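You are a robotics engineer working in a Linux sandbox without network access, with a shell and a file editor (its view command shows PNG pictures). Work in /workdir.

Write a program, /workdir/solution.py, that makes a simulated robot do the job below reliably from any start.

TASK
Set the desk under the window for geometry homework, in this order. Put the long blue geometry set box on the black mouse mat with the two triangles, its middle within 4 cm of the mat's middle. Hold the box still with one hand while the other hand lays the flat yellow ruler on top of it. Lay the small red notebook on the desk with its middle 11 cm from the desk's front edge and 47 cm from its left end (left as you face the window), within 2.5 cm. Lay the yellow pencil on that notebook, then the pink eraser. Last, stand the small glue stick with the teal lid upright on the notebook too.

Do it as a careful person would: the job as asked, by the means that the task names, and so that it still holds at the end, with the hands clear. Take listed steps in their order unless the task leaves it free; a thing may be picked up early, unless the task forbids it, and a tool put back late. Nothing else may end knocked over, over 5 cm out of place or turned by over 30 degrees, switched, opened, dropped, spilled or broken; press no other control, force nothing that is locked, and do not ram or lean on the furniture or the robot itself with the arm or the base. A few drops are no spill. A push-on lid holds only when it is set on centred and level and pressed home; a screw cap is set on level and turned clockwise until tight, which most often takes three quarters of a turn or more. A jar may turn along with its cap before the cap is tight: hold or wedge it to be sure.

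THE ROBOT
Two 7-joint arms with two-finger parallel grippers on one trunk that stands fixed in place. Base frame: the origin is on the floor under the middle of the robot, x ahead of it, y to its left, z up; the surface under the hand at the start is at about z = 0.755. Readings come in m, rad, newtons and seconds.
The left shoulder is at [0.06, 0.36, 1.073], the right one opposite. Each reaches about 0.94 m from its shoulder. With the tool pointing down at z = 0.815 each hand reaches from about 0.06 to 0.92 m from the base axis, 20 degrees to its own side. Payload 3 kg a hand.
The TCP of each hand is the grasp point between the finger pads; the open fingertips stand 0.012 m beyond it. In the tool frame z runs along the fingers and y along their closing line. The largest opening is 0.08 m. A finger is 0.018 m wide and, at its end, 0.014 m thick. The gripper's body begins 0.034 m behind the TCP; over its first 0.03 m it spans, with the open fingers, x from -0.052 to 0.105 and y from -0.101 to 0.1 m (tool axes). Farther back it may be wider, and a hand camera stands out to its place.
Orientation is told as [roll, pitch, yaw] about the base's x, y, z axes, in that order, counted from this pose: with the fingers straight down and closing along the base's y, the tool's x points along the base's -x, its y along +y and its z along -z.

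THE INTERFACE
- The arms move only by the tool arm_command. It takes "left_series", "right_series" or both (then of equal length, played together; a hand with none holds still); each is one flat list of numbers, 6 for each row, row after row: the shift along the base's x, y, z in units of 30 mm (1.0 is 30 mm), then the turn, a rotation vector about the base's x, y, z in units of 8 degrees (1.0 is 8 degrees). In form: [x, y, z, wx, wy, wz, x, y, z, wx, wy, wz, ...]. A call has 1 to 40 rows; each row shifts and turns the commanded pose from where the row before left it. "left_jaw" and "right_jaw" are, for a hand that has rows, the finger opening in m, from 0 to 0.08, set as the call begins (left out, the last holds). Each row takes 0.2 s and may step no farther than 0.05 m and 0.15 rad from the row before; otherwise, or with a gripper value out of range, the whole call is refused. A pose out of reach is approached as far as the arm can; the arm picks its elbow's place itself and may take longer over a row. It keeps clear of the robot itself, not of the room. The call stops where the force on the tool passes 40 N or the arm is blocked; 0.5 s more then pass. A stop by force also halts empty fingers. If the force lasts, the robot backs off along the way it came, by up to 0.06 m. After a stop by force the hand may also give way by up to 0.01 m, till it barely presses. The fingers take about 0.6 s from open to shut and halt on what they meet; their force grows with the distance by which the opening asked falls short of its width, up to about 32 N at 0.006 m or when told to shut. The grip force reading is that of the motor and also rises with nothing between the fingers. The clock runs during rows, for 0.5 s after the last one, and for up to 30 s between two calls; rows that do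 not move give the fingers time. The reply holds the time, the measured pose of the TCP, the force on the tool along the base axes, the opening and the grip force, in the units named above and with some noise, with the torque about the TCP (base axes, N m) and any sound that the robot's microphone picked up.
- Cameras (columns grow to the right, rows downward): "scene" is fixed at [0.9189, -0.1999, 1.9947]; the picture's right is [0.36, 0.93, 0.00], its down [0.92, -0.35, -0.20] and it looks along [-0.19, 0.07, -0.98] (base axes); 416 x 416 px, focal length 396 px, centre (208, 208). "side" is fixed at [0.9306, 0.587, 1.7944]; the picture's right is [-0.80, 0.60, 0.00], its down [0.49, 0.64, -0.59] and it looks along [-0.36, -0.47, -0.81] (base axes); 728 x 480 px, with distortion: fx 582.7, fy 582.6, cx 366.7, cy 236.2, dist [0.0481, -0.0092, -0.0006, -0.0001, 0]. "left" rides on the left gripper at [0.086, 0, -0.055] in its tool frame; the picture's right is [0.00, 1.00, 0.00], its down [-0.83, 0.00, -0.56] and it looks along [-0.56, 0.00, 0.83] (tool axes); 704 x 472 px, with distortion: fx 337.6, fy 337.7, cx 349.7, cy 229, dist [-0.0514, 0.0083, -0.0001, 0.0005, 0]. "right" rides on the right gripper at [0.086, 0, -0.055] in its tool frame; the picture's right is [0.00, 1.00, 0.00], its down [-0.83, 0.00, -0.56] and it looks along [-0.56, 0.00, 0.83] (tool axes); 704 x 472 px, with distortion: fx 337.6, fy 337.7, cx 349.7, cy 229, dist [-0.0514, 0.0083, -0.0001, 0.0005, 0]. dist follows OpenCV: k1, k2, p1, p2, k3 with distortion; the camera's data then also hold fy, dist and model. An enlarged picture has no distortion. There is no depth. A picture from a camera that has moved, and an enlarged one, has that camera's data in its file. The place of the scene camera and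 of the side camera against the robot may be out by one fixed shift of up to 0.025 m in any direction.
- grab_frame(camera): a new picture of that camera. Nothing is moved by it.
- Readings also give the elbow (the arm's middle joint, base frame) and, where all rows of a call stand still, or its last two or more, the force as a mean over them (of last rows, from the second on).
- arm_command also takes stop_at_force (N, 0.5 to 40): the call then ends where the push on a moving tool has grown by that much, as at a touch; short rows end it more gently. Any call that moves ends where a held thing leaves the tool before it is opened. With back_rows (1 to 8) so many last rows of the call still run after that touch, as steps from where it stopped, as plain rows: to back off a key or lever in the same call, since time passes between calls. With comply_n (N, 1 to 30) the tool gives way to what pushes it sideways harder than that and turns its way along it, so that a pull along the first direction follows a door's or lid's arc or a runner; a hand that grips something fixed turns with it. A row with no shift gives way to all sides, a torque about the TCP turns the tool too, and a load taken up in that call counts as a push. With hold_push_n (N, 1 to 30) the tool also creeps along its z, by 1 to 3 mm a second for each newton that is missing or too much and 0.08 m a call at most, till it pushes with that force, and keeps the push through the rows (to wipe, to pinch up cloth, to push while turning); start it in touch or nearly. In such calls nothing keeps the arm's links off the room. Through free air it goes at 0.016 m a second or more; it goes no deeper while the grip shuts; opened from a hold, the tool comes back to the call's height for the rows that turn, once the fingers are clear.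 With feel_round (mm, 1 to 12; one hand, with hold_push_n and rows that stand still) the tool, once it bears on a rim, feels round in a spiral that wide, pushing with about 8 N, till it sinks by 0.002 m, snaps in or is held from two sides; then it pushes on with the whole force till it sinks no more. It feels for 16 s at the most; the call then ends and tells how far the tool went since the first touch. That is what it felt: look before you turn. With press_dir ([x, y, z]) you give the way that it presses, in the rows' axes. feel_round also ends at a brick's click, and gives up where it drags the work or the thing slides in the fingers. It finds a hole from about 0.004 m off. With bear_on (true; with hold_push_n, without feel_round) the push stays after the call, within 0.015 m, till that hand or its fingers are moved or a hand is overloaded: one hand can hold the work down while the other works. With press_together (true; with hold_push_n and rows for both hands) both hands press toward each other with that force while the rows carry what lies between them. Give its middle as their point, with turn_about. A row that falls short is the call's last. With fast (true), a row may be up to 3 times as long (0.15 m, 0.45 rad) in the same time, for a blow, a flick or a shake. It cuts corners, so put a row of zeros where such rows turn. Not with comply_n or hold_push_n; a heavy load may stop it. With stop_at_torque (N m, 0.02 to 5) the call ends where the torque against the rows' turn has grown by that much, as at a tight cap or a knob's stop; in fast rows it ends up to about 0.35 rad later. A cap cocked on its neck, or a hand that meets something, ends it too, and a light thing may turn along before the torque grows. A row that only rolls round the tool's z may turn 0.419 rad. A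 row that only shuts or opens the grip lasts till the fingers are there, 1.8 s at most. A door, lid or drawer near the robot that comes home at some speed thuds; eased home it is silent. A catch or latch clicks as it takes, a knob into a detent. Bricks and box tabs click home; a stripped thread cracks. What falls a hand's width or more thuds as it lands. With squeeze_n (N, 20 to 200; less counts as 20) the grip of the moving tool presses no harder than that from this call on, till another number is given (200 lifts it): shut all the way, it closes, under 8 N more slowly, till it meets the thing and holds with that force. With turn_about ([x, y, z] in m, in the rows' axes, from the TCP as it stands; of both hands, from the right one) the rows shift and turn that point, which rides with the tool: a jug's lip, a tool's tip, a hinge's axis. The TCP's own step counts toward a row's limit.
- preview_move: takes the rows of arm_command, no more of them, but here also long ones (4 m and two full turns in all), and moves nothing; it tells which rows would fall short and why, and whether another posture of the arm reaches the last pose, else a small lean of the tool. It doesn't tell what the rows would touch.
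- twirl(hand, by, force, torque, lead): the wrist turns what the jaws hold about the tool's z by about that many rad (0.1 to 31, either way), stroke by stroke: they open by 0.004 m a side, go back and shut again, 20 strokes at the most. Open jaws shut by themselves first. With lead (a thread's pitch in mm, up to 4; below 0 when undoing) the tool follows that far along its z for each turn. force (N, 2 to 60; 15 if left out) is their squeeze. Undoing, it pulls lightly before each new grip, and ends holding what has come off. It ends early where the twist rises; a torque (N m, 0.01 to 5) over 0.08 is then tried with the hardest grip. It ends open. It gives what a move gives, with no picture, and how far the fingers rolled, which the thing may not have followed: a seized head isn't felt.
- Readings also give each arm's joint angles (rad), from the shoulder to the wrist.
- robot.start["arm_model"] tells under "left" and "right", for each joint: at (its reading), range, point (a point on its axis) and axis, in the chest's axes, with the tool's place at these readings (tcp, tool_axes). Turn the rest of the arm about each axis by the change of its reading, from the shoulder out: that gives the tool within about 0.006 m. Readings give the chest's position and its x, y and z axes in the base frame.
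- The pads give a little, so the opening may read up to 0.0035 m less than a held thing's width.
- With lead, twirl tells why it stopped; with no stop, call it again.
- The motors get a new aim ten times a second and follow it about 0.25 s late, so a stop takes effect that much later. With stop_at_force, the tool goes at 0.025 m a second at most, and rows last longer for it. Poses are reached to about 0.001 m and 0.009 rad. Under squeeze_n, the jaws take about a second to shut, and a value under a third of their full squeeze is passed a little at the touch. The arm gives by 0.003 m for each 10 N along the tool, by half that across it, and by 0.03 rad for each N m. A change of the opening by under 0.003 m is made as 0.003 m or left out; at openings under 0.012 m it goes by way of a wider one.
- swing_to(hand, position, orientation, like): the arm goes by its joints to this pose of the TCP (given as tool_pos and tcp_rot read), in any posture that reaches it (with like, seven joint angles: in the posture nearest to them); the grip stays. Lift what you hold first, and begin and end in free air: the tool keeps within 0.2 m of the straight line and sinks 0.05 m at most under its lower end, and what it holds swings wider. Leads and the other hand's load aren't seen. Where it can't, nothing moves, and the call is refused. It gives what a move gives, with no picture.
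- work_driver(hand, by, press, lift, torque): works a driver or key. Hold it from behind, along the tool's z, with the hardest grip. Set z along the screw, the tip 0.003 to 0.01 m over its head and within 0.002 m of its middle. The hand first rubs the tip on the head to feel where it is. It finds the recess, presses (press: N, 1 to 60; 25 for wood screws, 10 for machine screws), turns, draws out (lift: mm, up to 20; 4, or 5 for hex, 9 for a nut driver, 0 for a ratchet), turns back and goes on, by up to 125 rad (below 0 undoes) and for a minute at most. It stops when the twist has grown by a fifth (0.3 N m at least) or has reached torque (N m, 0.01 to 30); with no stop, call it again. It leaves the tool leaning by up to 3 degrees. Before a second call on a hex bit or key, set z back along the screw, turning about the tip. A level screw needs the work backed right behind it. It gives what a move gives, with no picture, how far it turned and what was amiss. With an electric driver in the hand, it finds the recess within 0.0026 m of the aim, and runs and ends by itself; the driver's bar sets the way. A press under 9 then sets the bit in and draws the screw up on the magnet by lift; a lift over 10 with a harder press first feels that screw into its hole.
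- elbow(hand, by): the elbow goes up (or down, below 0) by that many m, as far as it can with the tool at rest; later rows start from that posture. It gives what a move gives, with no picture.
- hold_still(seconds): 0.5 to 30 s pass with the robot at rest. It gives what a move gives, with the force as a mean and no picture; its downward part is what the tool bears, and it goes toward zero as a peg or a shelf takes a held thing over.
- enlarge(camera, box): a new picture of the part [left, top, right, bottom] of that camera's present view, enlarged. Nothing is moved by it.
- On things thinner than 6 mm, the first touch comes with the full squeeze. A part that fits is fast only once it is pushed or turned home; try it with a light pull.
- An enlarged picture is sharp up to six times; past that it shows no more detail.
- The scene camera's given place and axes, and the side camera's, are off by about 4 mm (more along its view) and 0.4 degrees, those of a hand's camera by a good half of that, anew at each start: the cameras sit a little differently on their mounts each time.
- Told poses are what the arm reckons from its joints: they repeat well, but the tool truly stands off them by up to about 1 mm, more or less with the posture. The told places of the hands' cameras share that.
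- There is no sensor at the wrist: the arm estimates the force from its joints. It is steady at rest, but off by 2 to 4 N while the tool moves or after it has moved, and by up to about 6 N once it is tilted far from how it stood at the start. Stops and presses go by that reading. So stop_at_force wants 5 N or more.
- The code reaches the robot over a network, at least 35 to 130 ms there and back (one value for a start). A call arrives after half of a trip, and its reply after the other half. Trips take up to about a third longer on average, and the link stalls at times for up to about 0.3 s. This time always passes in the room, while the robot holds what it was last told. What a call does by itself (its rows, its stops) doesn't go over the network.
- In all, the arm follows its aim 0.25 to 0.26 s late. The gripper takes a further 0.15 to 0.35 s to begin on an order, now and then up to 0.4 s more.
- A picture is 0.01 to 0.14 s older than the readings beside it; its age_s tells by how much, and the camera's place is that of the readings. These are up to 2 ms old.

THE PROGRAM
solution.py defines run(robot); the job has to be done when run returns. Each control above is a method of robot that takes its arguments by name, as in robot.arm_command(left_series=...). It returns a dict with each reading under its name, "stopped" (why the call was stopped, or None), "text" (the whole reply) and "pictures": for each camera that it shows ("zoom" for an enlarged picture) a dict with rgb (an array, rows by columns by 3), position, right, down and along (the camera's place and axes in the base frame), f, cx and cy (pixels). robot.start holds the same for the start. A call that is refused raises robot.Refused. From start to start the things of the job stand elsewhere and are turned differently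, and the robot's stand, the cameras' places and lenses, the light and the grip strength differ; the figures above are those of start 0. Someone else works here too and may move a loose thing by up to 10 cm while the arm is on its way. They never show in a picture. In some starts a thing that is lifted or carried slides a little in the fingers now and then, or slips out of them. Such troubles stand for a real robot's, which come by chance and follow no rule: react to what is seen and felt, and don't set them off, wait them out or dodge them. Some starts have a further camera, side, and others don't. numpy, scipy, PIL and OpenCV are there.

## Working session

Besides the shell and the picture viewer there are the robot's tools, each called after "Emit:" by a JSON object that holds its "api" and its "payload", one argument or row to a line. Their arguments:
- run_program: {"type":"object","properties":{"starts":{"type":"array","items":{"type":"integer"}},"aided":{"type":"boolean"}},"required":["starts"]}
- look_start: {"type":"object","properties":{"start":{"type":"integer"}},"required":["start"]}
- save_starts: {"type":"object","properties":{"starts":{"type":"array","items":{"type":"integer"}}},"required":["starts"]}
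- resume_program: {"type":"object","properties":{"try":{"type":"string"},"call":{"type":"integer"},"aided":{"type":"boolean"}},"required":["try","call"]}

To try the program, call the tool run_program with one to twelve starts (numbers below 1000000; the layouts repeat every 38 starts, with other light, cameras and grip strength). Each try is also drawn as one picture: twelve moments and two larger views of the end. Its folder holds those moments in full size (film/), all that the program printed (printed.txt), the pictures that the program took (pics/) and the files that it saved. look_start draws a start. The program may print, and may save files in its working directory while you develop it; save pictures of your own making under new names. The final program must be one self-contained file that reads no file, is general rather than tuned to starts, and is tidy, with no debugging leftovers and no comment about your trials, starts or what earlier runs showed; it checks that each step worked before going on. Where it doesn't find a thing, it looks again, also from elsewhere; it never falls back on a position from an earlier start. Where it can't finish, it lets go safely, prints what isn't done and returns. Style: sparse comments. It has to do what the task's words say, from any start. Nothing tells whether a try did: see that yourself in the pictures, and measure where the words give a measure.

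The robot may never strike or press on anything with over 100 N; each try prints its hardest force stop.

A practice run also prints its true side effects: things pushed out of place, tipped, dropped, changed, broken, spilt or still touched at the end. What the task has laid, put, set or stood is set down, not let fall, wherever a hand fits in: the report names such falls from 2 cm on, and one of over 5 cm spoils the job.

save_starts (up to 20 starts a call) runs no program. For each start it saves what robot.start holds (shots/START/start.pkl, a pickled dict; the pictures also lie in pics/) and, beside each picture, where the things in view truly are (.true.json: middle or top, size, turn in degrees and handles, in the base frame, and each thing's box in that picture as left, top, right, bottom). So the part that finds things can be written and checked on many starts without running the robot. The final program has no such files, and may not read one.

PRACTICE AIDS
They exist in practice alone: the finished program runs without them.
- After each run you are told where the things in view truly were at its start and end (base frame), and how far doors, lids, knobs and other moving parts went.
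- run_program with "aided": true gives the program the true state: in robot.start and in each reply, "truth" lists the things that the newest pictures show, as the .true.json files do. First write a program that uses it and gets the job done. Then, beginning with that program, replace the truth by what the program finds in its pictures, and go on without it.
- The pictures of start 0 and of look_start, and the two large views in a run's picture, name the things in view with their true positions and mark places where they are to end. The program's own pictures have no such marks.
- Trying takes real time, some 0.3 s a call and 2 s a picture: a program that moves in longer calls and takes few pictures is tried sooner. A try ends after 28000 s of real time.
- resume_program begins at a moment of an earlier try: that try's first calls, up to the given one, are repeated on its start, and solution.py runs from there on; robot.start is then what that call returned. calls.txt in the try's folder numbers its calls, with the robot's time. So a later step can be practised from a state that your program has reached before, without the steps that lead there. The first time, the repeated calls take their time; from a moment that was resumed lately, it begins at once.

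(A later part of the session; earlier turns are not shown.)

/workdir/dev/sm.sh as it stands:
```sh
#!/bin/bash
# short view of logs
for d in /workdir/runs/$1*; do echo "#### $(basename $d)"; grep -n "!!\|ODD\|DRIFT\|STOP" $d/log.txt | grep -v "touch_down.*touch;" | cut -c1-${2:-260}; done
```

Emit:
{"api": "run_program", "payload": {
  "starts": [18,19,21,22,23,24,25,26,27,28],
  "aided": true
}}

```text
start 18: the program ran to its end; ended at 350 s after 140 calls; force stops 0; side effects: none; picture: runs/017_start18/film.png
truly, at the start (base frame, m): geometry set box middle [0.517, -0.35, 0.797], turned 16.0 degrees; mouse mat middle [0.72, -0.12, 0.756], turned -90.0 degrees; ruler middle [0.511, -0.126, 0.756], turned 100.0 degrees; notebook middle [0.56, 0.318, 0.81], turned 1.0 degrees; window desk top [0.74, -0.1, 0.755], turned -90.0 degrees; pencil middle [0.721, -0.348, 0.758], turned 147.0 degrees; big pink eraser middle [0.613, -0.594, 0.764], turned -119.0 degrees; glue stick middle [0.66, 0.08, 0.78], turned -90.0 degrees; workbook middle [0.599, 0.313, 0.798], turned -83.0 degrees; earphone case middle [0.67, 0.315, 0.828], turned -85.0 degrees; glue stick lid middle [0.66, 0.08, 0.812], turned -90.0 degrees; workbook middle [0.597, 0.317, 0.789], turned -84.0 degrees; workbook middle [0.602, 0.312, 0.781], turned -90.0 degrees; workbook middle [0.6, 0.316, 0.774], turned -86.0 degrees; workbook middle [0.603, 0.315, 0.767], turned -86.0 degrees; pen middle [0.5, -0.56, 0.759], turned -90.0 degrees
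truly, at the end (base frame, m): geometry set box middle [0.72, -0.125, 0.8], turned 90.0 degrees; mouse mat middle [0.72, -0.12, 0.756], turned -90.0 degrees; ruler middle [0.719, -0.151, 0.844], turned 90.0 degrees; notebook middle [0.548, 0.015, 0.762], turned -1.0 degrees; window desk top [0.74, -0.1, 0.755], turned -90.0 degrees; pencil middle [0.52, 0.024, 0.772], turned 90.0 degrees; big pink eraser middle [0.573, -0.012, 0.777], turned -91.0 degrees; glue stick middle [0.557, 0.048, 0.794], turned -102.0 degrees; pen middle [0.5, -0.56, 0.759], turned -90.0 degrees; workbook middle [0.599, 0.312, 0.798], turned -83.0 degrees; workbook middle [0.597, 0.317, 0.789], turned -84.0 degrees; workbook middle [0.602, 0.312, 0.781], turned -90.0 degrees; workbook middle [0.6, 0.316, 0.774], turned -86.0 degrees; workbook middle [0.603, 0.315, 0.767], turned -86.0 degrees; workbook middle [0.602, 0.313, 0.759], turned -83.0 degrees; earphone case middle [0.67, 0.315, 0.828], turned -85.0 degrees
truly, parts that move: desk lamp head turns from 0 (shut) to 50 (open) degrees: 0.1 at the start, 0.1 to 0.1 on the way, 0.1 at the end; monitor power key slides from 0 (shut) to 2 (open) mm: -0 at the start, -0 to -0 on the way, -0 at the end; grey laptop lid turns from 0 (shut) to 110 (open) degrees: -0 at the start, -0 to -0 on the way, -0 at the end; desk lamp key slides from 0 (shut) to 2 (open) mm: -0 at the start, -0 to -0 on the way, -0 at the end; hand fan rotor turns from 0 (shut) to 360 (open) degrees: -0 at the start, -0 to -0 on the way, -0 at the end
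Trying again: the eraser may have moved.
The desk is set.

start 19: the program ran to its end; ended at 327 s after 132 calls; force stops 0; side effects: none; picture: runs/017_start19/film.png
truly, at the start (base frame, m): geometry set box middle [0.592, -0.291, 0.797], turned 90.0 degrees; mouse mat middle [0.77, -0.07, 0.756], turned -90.0 degrees; ruler middle [0.527, 0.07, 0.756], turned 71.0 degrees; notebook middle [0.61, 0.368, 0.81], turned 1.0 degrees; window desk top [0.79, -0.05, 0.755], turned -90.0 degrees; pencil middle [0.724, -0.313, 0.758], turned 84.0 degrees; big pink eraser middle [0.821, -0.324, 0.764], turned -177.0 degrees; glue stick middle [0.71, 0.13, 0.78], turned -90.0 degrees; glue stick lid middle [0.71, 0.13, 0.812], turned -90.0 degrees; workbook middle [0.649, 0.363, 0.798], turned -83.0 degrees; workbook middle [0.647, 0.367, 0.789], turned -84.0 degrees; workbook middle [0.652, 0.362, 0.781], turned -90.0 degrees; workbook middle [0.65, 0.366, 0.774], turned -86.0 degrees; workbook middle [0.653, 0.365, 0.767], turned -86.0 degrees; earphone case middle [0.72, 0.365, 0.828], turned -85.0 degrees; workbook middle [0.652, 0.363, 0.759], turned -83.0 degrees
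truly, at the end (base frame, m): geometry set box middle [0.772, -0.073, 0.8], turned 90.0 degrees; mouse mat middle [0.77, -0.07, 0.756], turned -90.0 degrees; ruler middle [0.771, -0.096, 0.844], turned 89.0 degrees; notebook middle [0.592, 0.072, 0.762], turned 0.0 degrees; window desk top [0.79, -0.05, 0.755], turned -90.0 degrees; pencil middle [0.569, 0.081, 0.772], turned 90.0 degrees; big pink eraser middle [0.615, 0.045, 0.777], turned -90.0 degrees; glue stick middle [0.608, 0.11, 0.794], turned -101.0 degrees; pen middle [0.55, -0.51, 0.759], turned -90.0 degrees; workbook middle [0.649, 0.362, 0.798], turned -83.0 degrees; workbook middle [0.647, 0.367, 0.789], turned -84.0 degrees; workbook middle [0.652, 0.362, 0.781], turned -90.0 degrees; workbook middle [0.65, 0.366, 0.774], turned -86.0 degrees; workbook middle [0.653, 0.365, 0.767], turned -86.0 degrees; workbook middle [0.652, 0.363, 0.759], turned -83.0 degrees; earphone case middle [0.72, 0.365, 0.828], turned -85.0 degrees
truly, parts that move: desk lamp head turns from 0 (shut) to 50 (open) degrees: 0.1 at the start, 0.1 to 0.1 on the way, 0.1 at the end; monitor power key slides from 0 (shut) to 2 (open) mm: -0 at the start, -0 to -0 on the way, -0 at the end; grey laptop lid turns from 0 (shut) to 110 (open) degrees: -0 at the start, -0 to -0 on the way, -0 at the end; desk lamp key slides from 0 (shut) to 2 (open) mm: -0 at the start, -0 to -0 on the way, -0 at the end; hand fan rotor turns from 0 (shut) to 360 (open) degrees: -0 at the start, -0 to -0 on the way, -0 at the end
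The desk is set.

start 21: the program ran to its end; ended at 360 s after 151 calls; force stops 0; side effects: none; picture: runs/017_start21/film.png
truly, at the start (base frame, m): geometry set box middle [0.651, -0.495, 0.797], turned 108.0 degrees; mouse mat middle [0.72, -0.07, 0.756], turned -90.0 degrees; ruler middle [0.491, 0.059, 0.756], turned 79.0 degrees; notebook middle [0.56, 0.368, 0.81], turned 1.0 degrees; window desk top [0.74, -0.05, 0.755], turned -90.0 degrees; pencil middle [0.538, -0.124, 0.758], turned -142.0 degrees; big pink eraser middle [0.721, -0.269, 0.764], turned 89.0 degrees; glue stick middle [0.66, 0.13, 0.78], turned -90.0 degrees; glue stick lid middle [0.66, 0.13, 0.812], turned -90.0 degrees; earphone case middle [0.67, 0.365, 0.828], turned -85.0 degrees; desk lamp head middle [0.895, 0.112, 1.247], turned to 0.1 degrees (shut 0.0, open 50.0); workbook middle [0.599, 0.363, 0.798], turned -83.0 degrees; workbook middle [0.597, 0.367, 0.789], turned -84.0 degrees; workbook middle [0.602, 0.362, 0.781], turned -90.0 degrees; workbook middle [0.6, 0.366, 0.774], turned -86.0 degrees; workbook middle [0.603, 0.365, 0.767], turned -86.0 degrees
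truly, at the end (base frame, m): geometry set box middle [0.727, -0.074, 0.8], turned 89.0 degrees; mouse mat middle [0.72, -0.07, 0.756], turned -90.0 degrees; ruler middle [0.726, -0.101, 0.844], turned 89.0 degrees; notebook middle [0.546, 0.067, 0.762], turned 0.0 degrees; window desk top [0.74, -0.05, 0.755], turned -90.0 degrees; pencil middle [0.521, 0.054, 0.772], turned -89.0 degrees; big pink eraser middle [0.576, 0.033, 0.777], turned 91.0 degrees; glue stick middle [0.559, 0.103, 0.794], turned -100.0 degrees; pen middle [0.5, -0.51, 0.759], turned -90.0 degrees; workbook middle [0.599, 0.362, 0.798], turned -83.0 degrees; workbook middle [0.597, 0.367, 0.789], turned -84.0 degrees; workbook middle [0.602, 0.362, 0.781], turned -90.0 degrees; workbook middle [0.6, 0.366, 0.774], turned -86.0 degrees; workbook middle [0.603, 0.365, 0.767], turned -86.0 degrees; workbook middle [0.602, 0.363, 0.759], turned -83.0 degrees; earphone case middle [0.67, 0.365, 0.828], turned -85.0 degrees
truly, parts that move: desk lamp head turns from 0 (shut) to 50 (open) degrees: 0.1 at the start, 0.1 to 0.1 on the way, 0.1 at the end; monitor power key slides from 0 (shut) to 2 (open) mm: -0 at the start, -0 to -0 on the way, -0 at the end; grey laptop lid turns from 0 (shut) to 110 (open) degrees: -0 at the start, -0 to -0 on the way, -0 at the end; desk lamp key slides from 0 (shut) to 2 (open) mm: -0 at the start, -0 to -0 on the way, -0 at the end; hand fan rotor turns from 0 (shut) to 360 (open) degrees: -0 at the start, -0 to -0 on the way, -0 at the end
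Trying again: the box may have moved.
The desk is set.

start 22: the program ran to its end; ended at 322 s after 134 calls; force stops 0; side effects: none; picture: runs/017_start22/film.png
truly, at the start (base frame, m): geometry set box middle [0.666, -0.465, 0.797], turned 61.0 degrees; mouse mat middle [0.753, -0.099, 0.756], turned 90.0 degrees; ruler middle [0.465, -0.194, 0.756], turned -107.0 degrees; notebook middle [0.56, 0.318, 0.81], turned 1.0 degrees; window desk top [0.74, -0.1, 0.755], turned -90.0 degrees; pencil middle [0.594, -0.249, 0.758], turned 97.0 degrees; big pink eraser middle [0.485, -0.413, 0.764], turned 167.0 degrees; glue stick middle [0.66, 0.08, 0.78], turned -90.0 degrees; earphone case middle [0.67, 0.315, 0.828], turned -85.0 degrees; workbook middle [0.599, 0.313, 0.798], turned -83.0 degrees; glue stick lid middle [0.66, 0.08, 0.812], turned -90.0 degrees; pen middle [0.5, -0.56, 0.759], turned -90.0 degrees; workbook middle [0.597, 0.317, 0.789], turned -84.0 degrees; workbook middle [0.602, 0.312, 0.781], turned -90.0 degrees; workbook middle [0.6, 0.316, 0.774], turned -86.0 degrees; workbook middle [0.603, 0.315, 0.767], turned -86.0 degrees
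truly, at the end (base frame, m): geometry set box middle [0.759, -0.1, 0.8], turned 90.0 degrees; mouse mat middle [0.753, -0.099, 0.756], turned 90.0 degrees; ruler middle [0.761, -0.127, 0.844], turned -90.0 degrees; notebook middle [0.544, 0.023, 0.762], turned 0.0 degrees; window desk top [0.74, -0.1, 0.755], turned -90.0 degrees; pencil middle [0.523, 0.03, 0.772], turned 90.0 degrees; big pink eraser middle [0.578, -0.009, 0.777], turned 90.0 degrees; glue stick middle [0.561, 0.06, 0.794], turned -101.0 degrees; pen middle [0.5, -0.56, 0.759], turned -90.0 degrees; workbook middle [0.599, 0.312, 0.798], turned -83.0 degrees; workbook middle [0.597, 0.317, 0.789], turned -84.0 degrees; workbook middle [0.602, 0.312, 0.781], turned -90.0 degrees; workbook middle [0.6, 0.316, 0.774], turned -86.0 degrees; workbook middle [0.603, 0.315, 0.767], turned -86.0 degrees; workbook middle [0.602, 0.313, 0.759], turned -83.0 degrees; earphone case middle [0.67, 0.314, 0.828], turned -85.0 degrees
truly, parts that move: desk lamp head turns from 0 (shut) to 50 (open) degrees: 0.1 at the start, 0.1 to 0.1 on the way, 0.1 at the end; monitor power key slides from 0 (shut) to 2 (open) mm: -0 at the start, -0 to -0 on the way, -0 at the end; grey laptop lid turns from 0 (shut) to 110 (open) degrees: -0 at the start, -0 to -0 on the way, -0 at the end; desk lamp key slides from 0 (shut) to 2 (open) mm: -0 at the start, -0 to -0 on the way, -0 at the end; hand fan rotor turns from 0 (shut) to 360 (open) degrees: -0 at the start, -0 to -0 on the way, -0 at the end
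The desk is set.

start 23: the program ran to its end; ended at 330 s after 136 calls; force stops 0; side effects: none; picture: runs/017_start23/film.png
truly, at the start (base frame, m): geometry set box middle [0.691, -0.241, 0.797], turned -9.0 degrees; mouse mat middle [0.77, -0.02, 0.756], turned -90.0 degrees; ruler middle [0.572, 0.002, 0.756], turned -95.0 degrees; notebook middle [0.61, 0.418, 0.81], turned 1.0 degrees; window desk top [0.79, 0.0, 0.755], turned -90.0 degrees; pencil middle [0.62, -0.07, 0.758], turned -90.0 degrees; big pink eraser middle [0.624, -0.449, 0.764], turned 59.0 degrees; glue stick middle [0.71, 0.18, 0.78], turned -90.0 degrees; glue stick lid middle [0.71, 0.18, 0.812], turned -90.0 degrees; earphone case middle [0.72, 0.415, 0.828], turned -85.0 degrees; workbook middle [0.649, 0.413, 0.798], turned -83.0 degrees; workbook middle [0.647, 0.417, 0.789], turned -84.0 degrees; workbook middle [0.652, 0.412, 0.781], turned -90.0 degrees; workbook middle [0.65, 0.416, 0.774], turned -86.0 degrees; workbook middle [0.653, 0.415, 0.767], turned -86.0 degrees; workbook middle [0.652, 0.413, 0.759], turned -83.0 degrees
truly, at the end (base frame, m): geometry set box middle [0.769, -0.02, 0.8], turned 90.0 degrees; mouse mat middle [0.77, -0.02, 0.756], turned -90.0 degrees; ruler middle [0.769, -0.045, 0.844], turned -91.0 degrees; notebook middle [0.597, 0.114, 0.762], turned 0.0 degrees; window desk top [0.79, 0.0, 0.755], turned -90.0 degrees; pencil middle [0.567, 0.106, 0.772], turned -90.0 degrees; big pink eraser middle [0.615, 0.084, 0.777], turned 90.0 degrees; glue stick middle [0.607, 0.145, 0.794], turned -93.0 degrees; pen middle [0.55, -0.46, 0.759], turned -90.0 degrees; workbook middle [0.649, 0.412, 0.798], turned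 -83.0 degrees; workbook middle [0.647, 0.417, 0.789], turned -84.0 degrees; workbook middle [0.652, 0.412, 0.781], turned -90.0 degrees; workbook middle [0.65, 0.416, 0.774], turned -86.0 degrees; workbook middle [0.653, 0.415, 0.767], turned -86.0 degrees; workbook middle [0.652, 0.413, 0.759], turned -83.0 degrees; earphone case middle [0.72, 0.414, 0.828], turned -85.0 degrees
truly, parts that move: desk lamp head turns from 0 (shut) to 50 (open) degrees: 0.1 at the start, 0.1 to 0.1 on the way, 0.1 at the end; monitor power key slides from 0 (shut) to 2 (open) mm: -0 at the start, -0 to -0 on the way, -0 at the end; grey laptop lid turns from 0 (shut) to 110 (open) degrees: -0 at the start, -0 to -0 on the way, -0 at the end; desk lamp key slides from 0 (shut) to 2 (open) mm: -0 at the start, -0 to -0 on the way, -0 at the end; hand fan rotor turns from 0 (shut) to 360 (open) degrees: -0 at the start, -0 to -0 on the way, -0 at the end
The desk is set.

start 24: the program ran to its end; ended at 389 s after 162 calls; force stops 0; side effects: none; picture: runs/017_start24/film.png
truly, at the start (base frame, m): geometry set box middle [0.65, -0.26, 0.797], turned -90.0 degrees; mouse mat middle [0.77, -0.02, 0.756], turned -90.0 degrees; ruler middle [0.581, 0.111, 0.756], turned -133.0 degrees; notebook middle [0.61, 0.418, 0.81], turned 1.0 degrees; window desk top [0.79, 0.0, 0.755], turned -90.0 degrees; pencil middle [0.583, -0.249, 0.758], turned -105.0 degrees; big pink eraser middle [0.753, -0.401, 0.764], turned -173.0 degrees; glue stick middle [0.71, 0.18, 0.78], turned -90.0 degrees; workbook middle [0.649, 0.413, 0.798], turned -83.0 degrees; workbook middle [0.647, 0.417, 0.789], turned -84.0 degrees; earphone case middle [0.72, 0.415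, 0.828], turned -85.0 degrees; workbook middle [0.652, 0.412, 0.781], turned -90.0 degrees; monitor power key middle [0.977, -0.27, 0.889], slid to -0.0 (shut 0.0, open 0.002); glue stick lid middle [0.71, 0.18, 0.812], turned -90.0 degrees; workbook middle [0.65, 0.416, 0.774], turned -86.0 degrees; pen middle [0.55, -0.46, 0.759], turned -90.0 degrees
truly, at the end (base frame, m): geometry set box middle [0.773, -0.021, 0.8], turned -90.0 degrees; mouse mat middle [0.77, -0.02, 0.756], turned -90.0 degrees; ruler middle [0.773, -0.047, 0.844], turned -91.0 degrees; notebook middle [0.592, 0.12, 0.762], turned -1.0 degrees; window desk top [0.79, 0.0, 0.755], turned -90.0 degrees; pencil middle [0.566, 0.113, 0.772], turned -90.0 degrees; big pink eraser middle [0.613, 0.089, 0.777], turned 90.0 degrees; glue stick middle [0.606, 0.156, 0.794], turned -105.0 degrees; pen middle [0.55, -0.46, 0.759], turned -90.0 degrees; workbook middle [0.649, 0.412, 0.798], turned -83.0 degrees; workbook middle [0.647, 0.417, 0.789], turned -84.0 degrees; workbook middle [0.652, 0.412, 0.781], turned -90.0 degrees; workbook middle [0.65, 0.416, 0.774], turned -86.0 degrees; workbook middle [0.653, 0.415, 0.767], turned -86.0 degrees; workbook middle [0.652, 0.413, 0.759], turned -83.0 degrees; earphone case middle [0.72, 0.414, 0.828], turned -85.0 degrees
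truly, parts that move: monitor power key slides from 0 (shut) to 2 (open) mm: -0 at the start, -0 to -0 on the way, -0 at the end; desk lamp head turns from 0 (shut) to 50 (open) degrees: 0.1 at the start, 0.1 to 0.1 on the way, 0.1 at the end; grey laptop lid turns from 0 (shut) to 110 (open) degrees: -0 at the start, -0 to -0 on the way, -0 at the end; desk lamp key slides from 0 (shut) to 2 (open) mm: -0 at the start, -0 to -0 on the way, -0 at the end; hand fan rotor turns from 0 (shut) to 360 (open) degrees: -0 at the start, -0 to -0 on the way, -0 at the end
The desk is set.

start 25: the program ran to its end; ended at 320 s after 131 calls; force stops 0; side effects: none; picture: runs/017_start25/film.png
truly, at the start (base frame, m): geometry set box middle [0.644, -0.491, 0.797], turned 105.0 degrees; mouse mat middle [0.77, -0.07, 0.756], turned -90.0 degrees; ruler middle [0.539, 0.003, 0.756], turned 74.0 degrees; notebook middle [0.61, 0.368, 0.81], turned 1.0 degrees; window desk top [0.79, -0.05, 0.755], turned -90.0 degrees; pencil middle [0.62, -0.12, 0.758], turned -90.0 degrees; big pink eraser middle [0.756, -0.509, 0.764], turned -104.0 degrees; glue stick middle [0.71, 0.13, 0.78], turned -90.0 degrees; workbook middle [0.649, 0.363, 0.798], turned -83.0 degrees; glue stick lid middle [0.71, 0.13, 0.812], turned -90.0 degrees; workbook middle [0.647, 0.367, 0.789], turned -84.0 degrees; workbook middle [0.652, 0.363, 0.781], turned -90.0 degrees; workbook middle [0.65, 0.367, 0.774], turned -86.0 degrees; workbook middle [0.653, 0.365, 0.767], turned -86.0 degrees; workbook middle [0.652, 0.364, 0.759], turned -83.0 degrees; earphone case middle [0.72, 0.365, 0.828], turned -85.0 degrees
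truly, at the end (base frame, m): geometry set box middle [0.771, -0.071, 0.8], turned 90.0 degrees; mouse mat middle [0.77, -0.07, 0.756], turned -90.0 degrees; ruler middle [0.77, -0.093, 0.844], turned 91.0 degrees; notebook middle [0.593, 0.07, 0.762], turned 0.0 degrees; window desk top [0.79, -0.05, 0.755], turned -90.0 degrees; pencil middle [0.565, 0.062, 0.772], turned -89.0 degrees; big pink eraser middle [0.613, 0.038, 0.777], turned -89.0 degrees; glue stick middle [0.605, 0.104, 0.794], turned -106.0 degrees; pen middle [0.55, -0.51, 0.759], turned -90.0 degrees; workbook middle [0.649, 0.362, 0.798], turned -83.0 degrees; workbook middle [0.647, 0.367, 0.789], turned -84.0 degrees; workbook middle [0.652, 0.362, 0.781], turned -90.0 degrees; workbook middle [0.65, 0.366, 0.774], turned -86.0 degrees; workbook middle [0.653, 0.365, 0.767], turned -86.0 degrees; workbook middle [0.652, 0.364, 0.759], turned -83.0 degrees; earphone case middle [0.72, 0.365, 0.828], turned -85.0 degrees
truly, parts that move: desk lamp head turns from 0 (shut) to 50 (open) degrees: 0.1 at the start, 0.1 to 0.1 on the way, 0.1 at the end; monitor power key slides from 0 (shut) to 2 (open) mm: -0 at the start, -0 to -0 on the way, -0 at the end; grey laptop lid turns from 0 (shut) to 110 (open) degrees: -0 at the start, -0 to -0 on the way, -0 at the end; desk lamp key slides from 0 (shut) to 2 (open) mm: -0 at the start, -0 to -0 on the way, -0 at the end; hand fan rotor turns from 0 (shut) to 360 (open) degrees: -0 at the start, -0 to -0 on the way, -0 at the end
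The desk is set.

start 26: the program ran to its end; ended at 372 s after 153 calls; force stops 0; side effects: none; picture: runs/017_start26/film.png
truly, at the start (base frame, m): geometry set box middle [0.629, -0.321, 0.797], turned -84.0 degrees; mouse mat middle [0.77, -0.02, 0.756], turned -90.0 degrees; ruler middle [0.535, 0.075, 0.756], turned 114.0 degrees; notebook middle [0.61, 0.418, 0.81], turned 1.0 degrees; window desk top [0.79, 0.0, 0.755], turned -90.0 degrees; pencil middle [0.509, -0.269, 0.758], turned 97.0 degrees; big pink eraser middle [0.743, -0.519, 0.764], turned -103.0 degrees; glue stick middle [0.71, 0.18, 0.78], turned -90.0 degrees; glue stick lid middle [0.71, 0.18, 0.812], turned -90.0 degrees; workbook middle [0.649, 0.413, 0.798], turned -83.0 degrees; workbook middle [0.647, 0.417, 0.789], turned -84.0 degrees; earphone case middle [0.72, 0.415, 0.828], turned -85.0 degrees; workbook middle [0.652, 0.412, 0.781], turned -90.0 degrees; workbook middle [0.65, 0.416, 0.774], turned -86.0 degrees; workbook middle [0.653, 0.415, 0.767], turned -86.0 degrees; workbook middle [0.652, 0.413, 0.759], turned -83.0 degrees
truly, at the end (base frame, m): geometry set box middle [0.774, -0.014, 0.8], turned -90.0 degrees; mouse mat middle [0.77, -0.02, 0.756], turned -90.0 degrees; ruler middle [0.775, -0.043, 0.844], turned 90.0 degrees; notebook middle [0.594, 0.122, 0.762], turned 0.0 degrees; window desk top [0.79, 0.0, 0.755], turned -90.0 degrees; pencil middle [0.57, 0.133, 0.772], turned 90.0 degrees; big pink eraser middle [0.625, 0.095, 0.777], turned -90.0 degrees; glue stick middle [0.609, 0.162, 0.794], turned -109.0 degrees; pen middle [0.55, -0.46, 0.759], turned -90.0 degrees; workbook middle [0.649, 0.412, 0.798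], turned -83.0 degrees; workbook middle [0.647, 0.417, 0.789], turned -84.0 degrees; workbook middle [0.652, 0.412, 0.781], turned -90.0 degrees; workbook middle [0.65, 0.416, 0.774], turned -86.0 degrees; workbook middle [0.653, 0.415, 0.767], turned -86.0 degrees; workbook middle [0.652, 0.413, 0.759], turned -83.0 degrees; earphone case middle [0.72, 0.415, 0.828], turned -85.0 degrees
truly, parts that move: desk lamp head turns from 0 (shut) to 50 (open) degrees: 0.1 at the start, 0.1 to 0.1 on the way, 0.1 at the end; monitor power key slides from 0 (shut) to 2 (open) mm: -0 at the start, -0 to -0 on the way, -0 at the end; grey laptop lid turns from 0 (shut) to 110 (open) degrees: -0 at the start, -0 to -0 on the way, -0 at the end; desk lamp key slides from 0 (shut) to 2 (open) mm: -0 at the start, -0 to -0 on the way, -0 at the end; hand fan rotor turns from 0 (shut) to 360 (open) degrees: -0 at the start, -0 to -0 on the way, -0 at the end
Trying again: the eraser slipped out.
Trying again: the glue slipped out.
The desk is set.

start 27: the program ran to its end; ended at 422 s after 185 calls; force stops 0; side effects: none; picture: runs/017_start27/film.png
truly, at the start (base frame, m): geometry set box middle [0.634, -0.355, 0.797], turned -71.0 degrees; mouse mat middle [0.72, -0.07, 0.756], turned -90.0 degrees; ruler middle [0.519, -0.277, 0.756], turned -102.0 degrees; notebook middle [0.56, 0.368, 0.81], turned 1.0 degrees; window desk top [0.74, -0.05, 0.755], turned -90.0 degrees; pencil middle [0.57, -0.12, 0.758], turned -90.0 degrees; big pink eraser middle [0.744, -0.466, 0.764], turned 99.0 degrees; glue stick middle [0.66, 0.13, 0.78], turned -90.0 degrees; glue stick lid middle [0.66, 0.13, 0.812], turned -90.0 degrees; earphone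 case middle [0.67, 0.365, 0.828], turned -85.0 degrees; workbook middle [0.599, 0.363, 0.798], turned -83.0 degrees; workbook middle [0.602, 0.362, 0.781], turned -90.0 degrees; workbook middle [0.603, 0.365, 0.767], turned -86.0 degrees; workbook middle [0.602, 0.363, 0.759], turned -83.0 degrees; monitor power key middle [0.927, -0.32, 0.889], slid to -0.0 (shut 0.0, open 0.002); usb hub middle [0.855, 0.205, 0.768], turned -90.0 degrees
truly, at the end (base frame, m): geometry set box middle [0.719, -0.069, 0.8], turned -90.0 degrees; mouse mat middle [0.72, -0.07, 0.756], turned -90.0 degrees; ruler middle [0.72, -0.095, 0.844], turned -91.0 degrees; notebook middle [0.544, 0.073, 0.762], turned 0.0 degrees; window desk top [0.74, -0.05, 0.755], turned -90.0 degrees; pencil middle [0.517, 0.067, 0.772], turned -90.0 degrees; big pink eraser middle [0.564, 0.044, 0.777], turned 90.0 degrees; glue stick middle [0.556, 0.107, 0.794], turned -107.0 degrees; pen middle [0.5, -0.51, 0.759], turned -90.0 degrees; workbook middle [0.599, 0.362, 0.798], turned -83.0 degrees; workbook middle [0.597, 0.367, 0.789], turned -84.0 degrees; workbook middle [0.602, 0.362, 0.781], turned -90.0 degrees; workbook middle [0.603, 0.365, 0.767], turned -86.0 degrees; workbook middle [0.602, 0.363, 0.759], turned -83.0 degrees; earphone case middle [0.67, 0.365, 0.828], turned -85.0 degrees
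truly, parts that move: monitor power key slides from 0 (shut) to 2 (open) mm: -0 at the start, -0 to -0 on the way, -0 at the end; desk lamp head turns from 0 (shut) to 50 (open) degrees: 0.1 at the start, 0.1 to 0.1 on the way, 0.1 at the end; grey laptop lid turns from 0 (shut) to 110 (open) degrees: -0 at the start, -0 to -0 on the way, -0 at the end; desk lamp key slides from 0 (shut) to 2 (open) mm: -0 at the start, -0 to -0 on the way, -0 at the end; hand fan rotor turns from 0 (shut) to 360 (open) degrees: -0 at the start, -0 to -0 on the way, -0 at the end
Trying again: the ruler may have moved.
Trying again: the eraser slipped out.
Trying again: the eraser slipped out.
Trying again: the eraser slipped out.
The desk is set.

start 28: the program ran to its end; ended at 334 s after 132 calls; force stops 0; side effects: none; picture: runs/017_start28/film.png
truly, at the start (base frame, m): geometry set box middle [0.755, -0.489, 0.797], turned 87.0 degrees; mouse mat middle [0.82, -0.12, 0.756], turned -90.0 degrees; ruler middle [0.583, -0.131, 0.756], turned -59.0 degrees; notebook middle [0.66, 0.318, 0.81], turned 1.0 degrees; window desk top [0.84, -0.1, 0.755], turned -90.0 degrees; pencil middle [0.67, -0.17, 0.758], turned -90.0 degrees; big pink eraser middle [0.657, -0.502, 0.764], turned -63.0 degrees; glue stick middle [0.76, 0.08, 0.78], turned -90.0 degrees; workbook middle [0.699, 0.313, 0.798], turned -83.0 degrees; workbook middle [0.697, 0.317, 0.789], turned -84.0 degrees; glue stick lid middle [0.76, 0.08, 0.812], turned -90.0 degrees; workbook middle [0.702, 0.312, 0.781], turned -90.0 degrees; earphone case middle [0.77, 0.315, 0.828], turned -85.0 degrees; workbook middle [0.7, 0.316, 0.774], turned -86.0 degrees; workbook middle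 [0.703, 0.315, 0.767], turned -86.0 degrees; workbook middle [0.702, 0.313, 0.759], turned -83.0 degrees
truly, at the end (base frame, m): geometry set box middle [0.807, -0.126, 0.8], turned 111.0 degrees; mouse mat middle [0.82, -0.12, 0.756], turned -90.0 degrees; ruler middle [0.815, -0.15, 0.844], turned -70.0 degrees; notebook middle [0.643, 0.024, 0.762], turned 1.0 degrees; window desk top [0.84, -0.1, 0.755], turned -90.0 degrees; pencil middle [0.62, 0.012, 0.772], turned -89.0 degrees; big pink eraser middle [0.659, 0.013, 0.777], turned -88.0 degrees; glue stick middle [0.659, 0.073, 0.794], turned -99.0 degrees; pen middle [0.6, -0.56, 0.759], turned -90.0 degrees
truly, parts that move: desk lamp head turns from 0 (shut) to 50 (open) degrees: 0.1 at the start, 0.1 to 0.1 on the way, 0.1 at the end; monitor power key slides from 0 (shut) to 2 (open) mm: -0 at the start, -0 to -0 on the way, -0 at the end; grey laptop lid turns from 0 (shut) to 110 (open) degrees: -0 at the start, -0 to -0 on the way, -0 at the end; desk lamp key slides from 0 (shut) to 2 (open) mm: -0 at the start, -0 to -0 on the way, -0 at the end; hand fan rotor turns from 0 (shut) to 360 (open) degrees: -0 at the start, -0 to -0 on the way, -0 at the end
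The desk is set.
```

```bash
cd /workdir/dev; ./sm.sh 017 200; sed -n '/== step eraser 0/,/== done eraser/p' ../runs/017_start27/log.txt | grep -v "pic \|spot" | cut -c1-210 | head -90
```

```text
#### 017_start18
100: 130.9    lay_notebook/drag left [0.5629, 0.2382, 0.8651] [0.0, -0.0, 0.0] F [-2.1, 0.6, -0.1] w 0.04 0.1  DRIFT [-0.0013, 0.0006, -0.0028, 0.0, -0.1146, 0.2292]
157: 230.1    pick/travel right [0.6144, -0.5964, 0.8134] [0.0, 0.0, 62.0] F [0.9, 0.2, -0.1] w 0.044 0.0  DRIFT [0.0025, -0.0011, 0.0004, 0.1719, 0.1146, 0.1383]
164: 230.1 !! Trying again: the eraser may have moved.
265: 350.0 !! The desk is set.
#### 017_start19
98: 131.7    lay_notebook/drag left [0.6201, 0.2839, 0.8658] [0.0, 0.0, 0.0] F [0.0, 0.5, -0.5] w 0.0414 0.1  DRIFT [-0.0017, -0.0006, -0.0022, 0.1146, 0.1146, 0.0]
100: 133.5    view/travel left [0.6098, 0.2634, 1.0145] [0.0, 15.0, 0.0] F [-1.3, 3.2, 1.9] w 0.0794 0.0  DRIFT [-0.002, -0.0011, -0.0015, 0.1146, 0.0115, 0.0]
106: 137.0    park/travel left [0.3602, 0.4787, 1.0478] [0.0, -0.0, -0.0] F [0.8, 1.2, 0.7] w 0.0794 0.1  DRIFT [0.0002, -0.0013, -0.0022, 0.1146, -0.1146, -0.1146]
107: 143.9    scoop/travel right [0.6238, 0.191, 0.8173] [45.0, -0.0, -0.0] F [2.1, -0.9, -0.2] w 0.075 0.1  DRIFT [0.0021, 0.0014, 0.0003, -0.1947, -0.1146, -0.0573]
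120: 177.2    view/travel left [0.585, 0.0643, 0.9674] [0.0, 15.0, -0.0] F [-0.2, 2.5, 1.6] w 0.0794 0.0  DRIFT [-0.0, -0.0017, -0.0026, 0.0, 0.1261, -0.1146]
242: 327.4 !! The desk is set.
#### 017_start21
51:  35.7 !! Trying again: the box may have moved.
90:  82.5    pick/travel right [0.4901, 0.0373, 0.7985] [0.0, 0.0, 79.0] F [0.3, -0.3, -0.3] w 0.052 0.0  DRIFT [0.0026, -0.0007, 0.0005, 0.0, 0.1146, -0.1503]
125: 152.7    lay_notebook/drag left [0.5689, 0.2877, 0.8648] [0.0, 0.0, 0.0] F [1.8, 1.8, -0.7] w 0.04 0.1  DRIFT [-0.0, 0.0002, -0.0037, 0.0, 0.1719, 0.2865]
138: 180.1    lower_notebook/move_loaded right [0.5433, 0.0258, 0.873] [45.0, -0.0, 0.0] F [-1.7, 0.6, -0.2] w 0.0133 19.0  DRIFT [-0.0027, -0.0009, 0.0, -0.1947, -0.1146, 0.2865]
153: 209.6    lay_notebook/drag left [0.5463, 0.085, 0.8186] [-0.0, 0.0, 0.0] F [1.0, 2.4, -1.1] w 0.04 0.0  DRIFT [-0.0017, 0.0, -0.0023, -0.4011, 0.2865, 0.0]
155: 211.4    view/travel left [0.5346, 0.0651, 0.9674] [-0.0, 15.0, 0.0] F [-0.1, 1.2, 1.1] w 0.08 0.1  DRIFT [-0.0014, 0.0001, -0.0026, -0.1719, 0.1261, 0.1146]
279: 360.4 !! The desk is set.
#### 017_start22
100: 130.1    lay_notebook/drag left [0.5515, 0.2343, 0.8655] [0.0, -0.0, 0.0] F [1.0, 0.1, -1.7] w 0.0403 0.0  DRIFT [-0.0002, -0.0001, -0.0034, 0.0, -0.1146, 0.1146]
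151: 214.9    view/travel right [0.4811, -0.4169, 0.9721] [0.0, 15.0, -0.0] F [1.8, 0.9, -0.7] w 0.0801 0.0  DRIFT [0.0011, -0.0022, -0.0009, 0.0, -0.2177, -0.1719]
179: 259.0    pick/travel left [0.6624, 0.0782, 0.8591] [0.0, 0.0, -78.0] F [0.2, 0.9, -0.9] w 0.0561 0.1  DRIFT [-0.0018, -0.0007, 0.0021, 0.0, 0.1146, 0.0487]
213: 299.8    view/travel left [0.5409, 0.0217, 0.9685] [0.0, 15.0, 0.0] F [1.1, -1.9, -0.6] w 0.0794 0.0  DRIFT [0.0021, 0.0, -0.0015, 0.1719, -0.1031, 0.2865]
236: 321.5 !! The desk is set.
#### 017_start23
73:  77.8    see_to/lay_ruler left [0.7682, 0.0711, 0.8328] [0.0, -15.0, -90.0] F [-0.8, 1.1, -0.6] w 0.08 0.1  DRIFT [0.0001, -0.002, 0.0018, 0.2865, 0.1031, -0.1318]
97: 127.1    lay_notebook/drag left [0.5967, 0.3357, 0.8645] [0.0, -0.0, 0.0] F [-0.9, 0.7, -1.1] w 0.04 0.0  DRIFT [0.0001, -0.0004, -0.0036, 0.0, -0.2292, 0.1146]
125: 183.4    lay_notebook/drag left [0.5953, 0.1332, 0.8167] [0.0, 0.0, 0.0] F [0.6, 1.0, -0.8] w 0.0415 0.0  DRIFT [0.0003, 0.0002, -0.0037, 0.2292, 0.1146, 0.0]
248: 330.3 !! The desk is set.
#### 017_start24
56:  45.0 !! set_aside eraser
58:  53.6    pick/travel right [0.7507, -0.4014, 0.8109] [-0.0, 0.0, 186.0] F [1.0, 1.4, 0.5] w 0.0441 0.0  DRIFT [0.0006, 0.0012, -0.0021, -0.1146, 0.0, -0.1527]
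63:  58.0    pick/touch_down right [0.7501, -0.3982, 0.7676] [-0.0, -0.0, 186.0] F [0.6, -0.3, 0.5] w 0.0441 0.0  DRIFT [0.0004, 0.0012, -0.0029, -0.1146, -0.1146, -0.2672]
66:  74.9    set_down/touch_down right [0.5356, -0.0336, 0.7677] [0.0, 0.0, 90.0] F [-1.1, 1.1, 1.0] w 0.0238 19.8  DRIFT [0.0006, 0.0014, 0.0022, 0.0, 0.1146, 0.1263]
70:  82.7    view/travel right [0.639, -0.2605, 1.0428] [0.0, 15.0, -0.0] F [0.1, 0.9, 0.5] w 0.0798 0.2  DRIFT [0.0002, 0.0006, 0.0028, 0.0, 0.0115, -0.2865]
132: 187.5    lay_notebook/drag left [0.6189, 0.3334, 0.8651] [0.0, 0.0, 1.0] F [-0.7, 3.0, -0.6] w 0.0416 0.1  DRIFT [-0.0002, -0.0009, -0.0033, 0.0, 0.0, 0.5157]
145: 214.7    lower_notebook/move_loaded right [0.5968, 0.0747, 0.874] [45.0, 0.0, 0.0] F [-0.1, 0.8, -0.9] w 0.0133 18.2  DRIFT [0.0018, -0.002, 0.001, -0.0228, 0.1146, 0.0573]
160: 244.7    lay_notebook/drag left [0.594, 0.1364, 0.8183] [0.0, -0.0, 0.0] F [-1.2, 0.8, -2.5] w 0.0395 0.0  DRIFT [-0.001, 0.0014, -0.0024, 0.0, -0.1146, 0.4011]
162: 246.4    view/travel left [0.5845, 0.1155, 0.9674] [0.0, 15.0, 0.0] F [-0.8, 1.4, 0.3] w 0.0794 0.0  DRIFT [-0.0005, 0.0005, -0.0026, 0.4011, -0.1031, 0.4011]
272: 382.3    park/travel right [0.359, -0.4827, 1.0493] [0.0, 0.0, 0.0] F [-1.0, -0.6, 0.0] w 0.0798 0.0  DRIFT [-0.001, -0.0027, -0.0007, 0.1146, 0.4011, 0.2865]
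279: 389.4 !! The desk is set.
#### 017_start25
94: 129.6    lay_notebook/drag left [0.6157, 0.2875, 0.8652] [0.0, -0.0, 1.0] F [0.4, 0.7, -0.6] w 0.0406 0.1  DRIFT [-0.0, 0.0005, -0.003, 0.1146, -0.2292, 0.5157]
234: 319.8 !! The desk is set.
#### 017_start26
74:  85.5    carry/move_loaded right [0.7755, -0.0705, 0.9053] [0.0, 0.0, 90.0] F [-2.5, -4.7, -2.9] w 0.0333 17.2  DRIFT [0.0008, -0.0027, -0.0002, 0.1146, 0.2865, 0.0978]
106: 142.2    scoop/travel right [0.6208, 0.2458, 0.8197] [45.0, 0.0, 0.0] F [-4.2, -0.8, -0.7] w 0.075 0.0  DRIFT [0.0008, 0.0001, 0.0027, 0.2064, 0.2865, 0.1146]
119: 175.2    view/travel left [0.5887, 0.1155, 0.9678] [-0.0, 15.0, 0.0] F [-0.4, 0.7, 2.0] w 0.08 0.0  DRIFT [-0.0003, -0.0015, -0.0022, -0.2292, 0.1834, 0.4011]
125: 178.9    park/travel left [0.3596, 0.479, 1.0477] [-0.0, -0.0, 0.0] F [1.4, 1.9, 2.3] w 0.08 0.0  DRIFT [-0.0004, -0.001, -0.0023, -0.4011, -0.1146, 0.1146]
159: 232.2    carry/move_loaded right [0.6248, -0.3294, 0.7989] [0.0, 0.0, 90.0] F [-1.1, 0.0, -1.6] w 0.0143 0.0  STOP row 12 (right hand): the held thing left the tool; the commanded pose is now the
160: 232.2 !! Trying again: the eraser slipped out.
191: 278.3    view/travel left [0.6974, 0.1738, 1.0142] [-0.0, 15.0, 0.0] F [1.8, 1.7, 1.8] w 0.08 0.0  DRIFT [-0.0015, -0.0009, -0.0028, -0.1719, -0.2177, 0.4011]
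205: 296.1 !! Trying again: the glue slipped out.
220: 316.9    pick/touch_down left [0.668, 0.1702, 0.7886] [-0.0, 0.0, -81.0] F [0.8, 0.6, 2.4] w 0.056 0.2  DRIFT [-0.0008, -0.0015, -0.0024, -0.4011, 0.2292, 0.1821]
222: 321.8    carry/move_loaded left [0.6628, 0.1694, 0.8177] [-0.0, 0.0, -89.0] F [0.6, 2.8, 1.7] w 0.026 18.3  DRIFT [-0.0009, -0.0013, -0.0023, -0.2865, 0.2292, 0.4014]
273: 371.7 !! The desk is set.
#### 017_start27
55:  40.0 !! set_aside eraser
88:  75.5 !! Trying again: the ruler may have moved.
154: 201.8    view/travel left [0.5348, 0.0657, 0.9668] [0.0, 15.0, -0.0] F [0.0, 1.1, 1.6] w 0.08 0.0  DRIFT [-0.0002, -0.0013, -0.0032, 0.1146, 0.1834, -0.2292]
194: 259.3    carry/move_loaded right [0.5646, -0.336, 0.7989] [0.0, 0.0, 90.0] F [2.1, 0.1, -0.2] w 0.0042 0.1  STOP row 13 (right hand): the held thing left the tool; the commanded pose is now the m
195: 259.3 !! Trying again: the eraser slipped out.
214: 284.8    carry/move_loaded right [0.5648, -0.2993, 0.7984] [0.0, 0.0, 92.0] F [3.0, -0.5, -0.5] w 0.0153 0.1  STOP row 6 (right hand): the held thing left the tool; the commanded pose is now the 
215: 284.8 !! Trying again: the eraser slipped out.
234: 310.9    carry/move_loaded right [0.5645, -0.1951, 0.799] [0.0, 1.0, 87.0] F [2.1, 0.0, 0.4] w 0.0029 0.0  STOP row 8 (right hand): the held thing left the tool; the commanded pose is now the mea
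235: 310.9 !! Trying again: the eraser slipped out.
331: 422.4 !! The desk is set.
#### 017_start28
102: 132.9    lay_notebook/drag left [0.6687, 0.2332, 0.864] [0.0, 0.0, 0.0] F [-0.1, 0.8, -1.9] w 0.0403 0.0  DRIFT [-0.0008, 0.0001, -0.0045, 0.0, 0.2292, 0.4011]
132: 187.1    view/travel right [0.6538, -0.1593, 0.9683] [0.0, 15.0, 0.0] F [-1.1, -1.8, 2.3] w 0.08 0.0  DRIFT [-0.0007, 0.0021, -0.0017, 0.0, 0.1261, 0.4011]
261: 333.6 !! The desk is set.
 237.8 == step eraser 0
 242.2    view/travel right [0.7313, -0.467, 0.9728] [0.0, 15.0, -0.0] F [1.5, 0.9, -0.6] w 0.0796 0.0 
 242.2 grip (100, 0, 0, 0.044, 0.086)
 248.6    pick/travel right [0.7421, -0.4666, 0.8125] [0.0, 0.0, 100.0] F [0.7, -0.3, 0.0] w 0.0437 0.0 
 248.6      near eraser [0.745, -0.468] 100 z0.755 err [1.0, -2.0] dz 0 q 0.84 shift [-1.3 -2.8]
 248.6      near eraser [0.746, -0.468] 99 z0.755 err [2.0, -2.0] dz 0 q 0.81 shift [-0.3 -0.3]
 252.7    pick/touch_down right [0.7449, -0.4666, 0.7702] [0.0, 0.0, 100.0] F [1.5, -0.1, -2.0] w 0.0437 0.1 
 255.9    clasp/jaws right [0.7449, -0.4666, 0.7702] [0.0, 0.0, 100.0] F [1.7, 0.2, -1.6] w 0.0243 17.9 
 259.3    carry/move_loaded right [0.5646, -0.336, 0.7989] [0.0, 0.0, 90.0] F [2.1, 0.1, -0.2] w 0.0042 0.1  STOP row 13 (right hand): the held thing left the tool; the commanded pose is now the measured one er
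 259.3 !! Trying again: the eraser slipped out.
 261.7    let_go/jaws right [0.5646, -0.3359, 0.7989] [0.0, 0.0, 90.0] F [2.0, 0.3, -0.6] w 0.0203 0.0 
 263.8    see_to/let_go right [0.5649, -0.3357, 0.9292] [0.0, 0.0, 90.0] F [2.7, -0.1, -1.1] w 0.0203 0.2 
 263.8 == step eraser 1
 268.6    view/travel right [0.5542, -0.3358, 0.973] [-0.0, 15.0, -0.0] F [0.3, -1.6, 0.4] w 0.0796 0.1 
 268.6    truth eraser [0.744, -0.466, 0.764] -> [0.564, -0.418, 0.764] yaw 93.0 tilt 0
 270.3    view/travel right [0.5525, -0.4186, 0.9732] [-0.0, 15.0, -0.0] F [2.1, 0.6, -1.1] w 0.0796 0.1 
 270.3 grip (93, 0, 0, 0.044, 0.195)
 276.4    pick/travel right [0.5621, -0.4184, 0.812] [0.0, 0.0, 92.0] F [2.5, -0.3, -0.9] w 0.0437 0.0 
 276.4      near eraser [0.566, -0.419] 93 z0.755 err [2.0, -1.0] dz 0 q 0.82 shift [-1.5 -2.8]
 276.4      near eraser [0.566, -0.42] 94 z0.755 err [2.0, -2.0] dz 0 q 0.85 shift [-0.2  0. ]
 280.4    pick/touch_down right [0.5657, -0.4186, 0.7698] [0.0, 0.0, 92.0] F [0.7, 0.4, 0.0] w 0.0437 0.0 
 283.4    clasp/jaws right [0.5657, -0.4186, 0.7699] [0.0, 0.0, 92.0] F [0.6, 0.4, -0.2] w 0.0243 17.7 
 284.8    carry/move_loaded right [0.5648, -0.2993, 0.7984] [0.0, 0.0, 92.0] F [3.0, -0.5, -0.5] w 0.0153 0.1  STOP row 6 (right hand): the held thing left the tool; the commanded pose is now the measured one e
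 284.8 !! Trying again: the eraser slipped out.
 287.2    let_go/jaws right [0.5645, -0.2993, 0.7984] [0.0, 0.0, 92.0] F [2.8, -0.5, -0.4] w 0.0316 0.1 
 289.3    see_to/let_go right [0.5643, -0.2996, 0.9292] [0.0, 0.0, 91.0] F [1.1, -0.7, -0.5] w 0.0316 0.0 
 289.3 == step eraser 2
 293.9    view/travel right [0.5552, -0.2993, 0.9737] [0.0, 15.0, -0.0] F [1.5, 1.3, -0.9] w 0.08 0.1 
 293.9    truth eraser [0.564, -0.418, 0.764] -> [0.563, -0.379, 0.764] yaw 85.0 tilt 0
 295.6    view/travel right [0.5522, -0.3811, 0.9732] [0.0, 15.0, -0.0] F [1.8, 0.9, 0.3] w 0.08 0.1 
 295.6 grip (85, 0, 0, 0.044, 0.17)
 301.4    pick/travel right [0.5612, -0.3802, 0.8136] [0.0, 1.0, 85.0] F [1.7, 2.2, 0.2] w 0.045 0.0 
 301.4      near eraser [0.565, -0.38] 85 z0.755 err [2.0, -1.0] dz 0 q 0.81 shift [ 0.4 -3. ]
 301.4      near eraser [0.565, -0.381] 85 z0.755 err [2.0, -2.0] dz 0 q 0.81 shift [-0.4 -0. ]
 305.6    pick/touch_down right [0.5641, -0.38, 0.7706] [0.0, 1.0, 85.0] F [2.1, 0.1, -0.8] w 0.045 0.1 
 308.5    clasp/jaws right [0.5641, -0.3799, 0.7706] [0.0, 1.0, 85.0] F [2.1, 0.1, -0.6] w 0.0243 17.9 
 310.9    carry/move_loaded right [0.5645, -0.1951, 0.799] [0.0, 1.0, 87.0] F [2.1, 0.0, 0.4] w 0.0029 0.0  STOP row 8 (right hand): the held thing left the tool; the commanded pose is now the measured one err 
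 310.9 !! Trying again: the eraser slipped out.
 313.3    let_go/jaws right [0.5647, -0.195, 0.7992] [0.0, 1.0, 87.0] F [1.5, -0.1, 0.7] w 0.0199 0.1 
 315.4    see_to/let_go right [0.5647, -0.1953, 0.9294] [0.0, 1.0, 87.0] F [1.6, -0.8, 0.8] w 0.0199 0.0 
 315.4 == step eraser 3
 319.6    view/travel right [0.5542, -0.1947, 0.9725] [0.0, 15.0, 0.0] F [1.7, 2.9, -0.8] w 0.08 0.1 
 319.6    truth eraser [0.563, -0.379, 0.764] -> [0.563, -0.273, 0.764] yaw 87.0 tilt 0
 321.1    view/travel right [0.5509, -0.2743, 0.9733] [0.0, 15.0, 0.0] F [1.1, -0.3, 1.0] w 0.08 0.1 
 321.1 grip (87, 0, 0, 0.044, 0.065)
 327.1    pick/travel right [0.5611, -0.2741, 0.8121] [-0.0, 1.0, 87.0] F [2.9, -0.6, -1.0] w 0.0435 0.1 
 327.1      near eraser [0.565, -0.275] 87 z0.755 err [2.0, -2.0] dz 0 q 0.86 shift [-0.8 -3. ]
 327.1      near eraser [0.565, -0.275] 87 z0.755 err [2.0, -2.0] dz 0 q 0.94 shift [-0.5 -0. ]
 331.3    pick/touch_down right [0.5641, -0.2745, 0.7703] [-0.0, 1.0, 87.0] F [2.2, -0.8, 0.0] w 0.0435 0.0 
 334.2    clasp/jaws right [0.564, -0.2745, 0.7702] [-0.0, 1.0, 87.0] F [2.2, -0.6, 0.1] w 0.0243 17.8 
 337.2    carry/move_loaded right [0.564, 0.0431, 0.799] [-0.0, 1.0, 90.0] F [-0.8, 0.7, -0.9] w 0.0243 18.0 
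 339.8    set_down/touch_down right [0.5642, 0.0425, 0.7837] [-0.0, 0.0, 90.0] F [1.0, 0.1, 0.6] w 0.0243 18.3  STOP row 10 (right hand): touch; the commanded pose now  err [-0.001, -0.0, 0.005, -0.286, 0.401, 
 342.1    release/jaws right [0.5643, 0.0426, 0.7837] [0.0, 1.0, 90.0] F [0.3, 0.4, 0.9] w 0.0404 0.1 
 343.3    set_down/release right [0.5644, 0.0433, 0.839] [0.0, 1.0, 90.0] F [1.6, -0.1, -0.8] w 0.0404 0.2 
 343.3 == step eraser 4
 347.4    view/travel right [0.5543, 0.0419, 0.9858] [0.0, 15.0, 0.0] F [2.1, 1.3, -1.5] w 0.08 0.1 
 347.4    truth eraser [0.563, -0.273, 0.764] -> [0.564, 0.044, 0.777] yaw 90.0 tilt 0
 347.4 == done eraser
```

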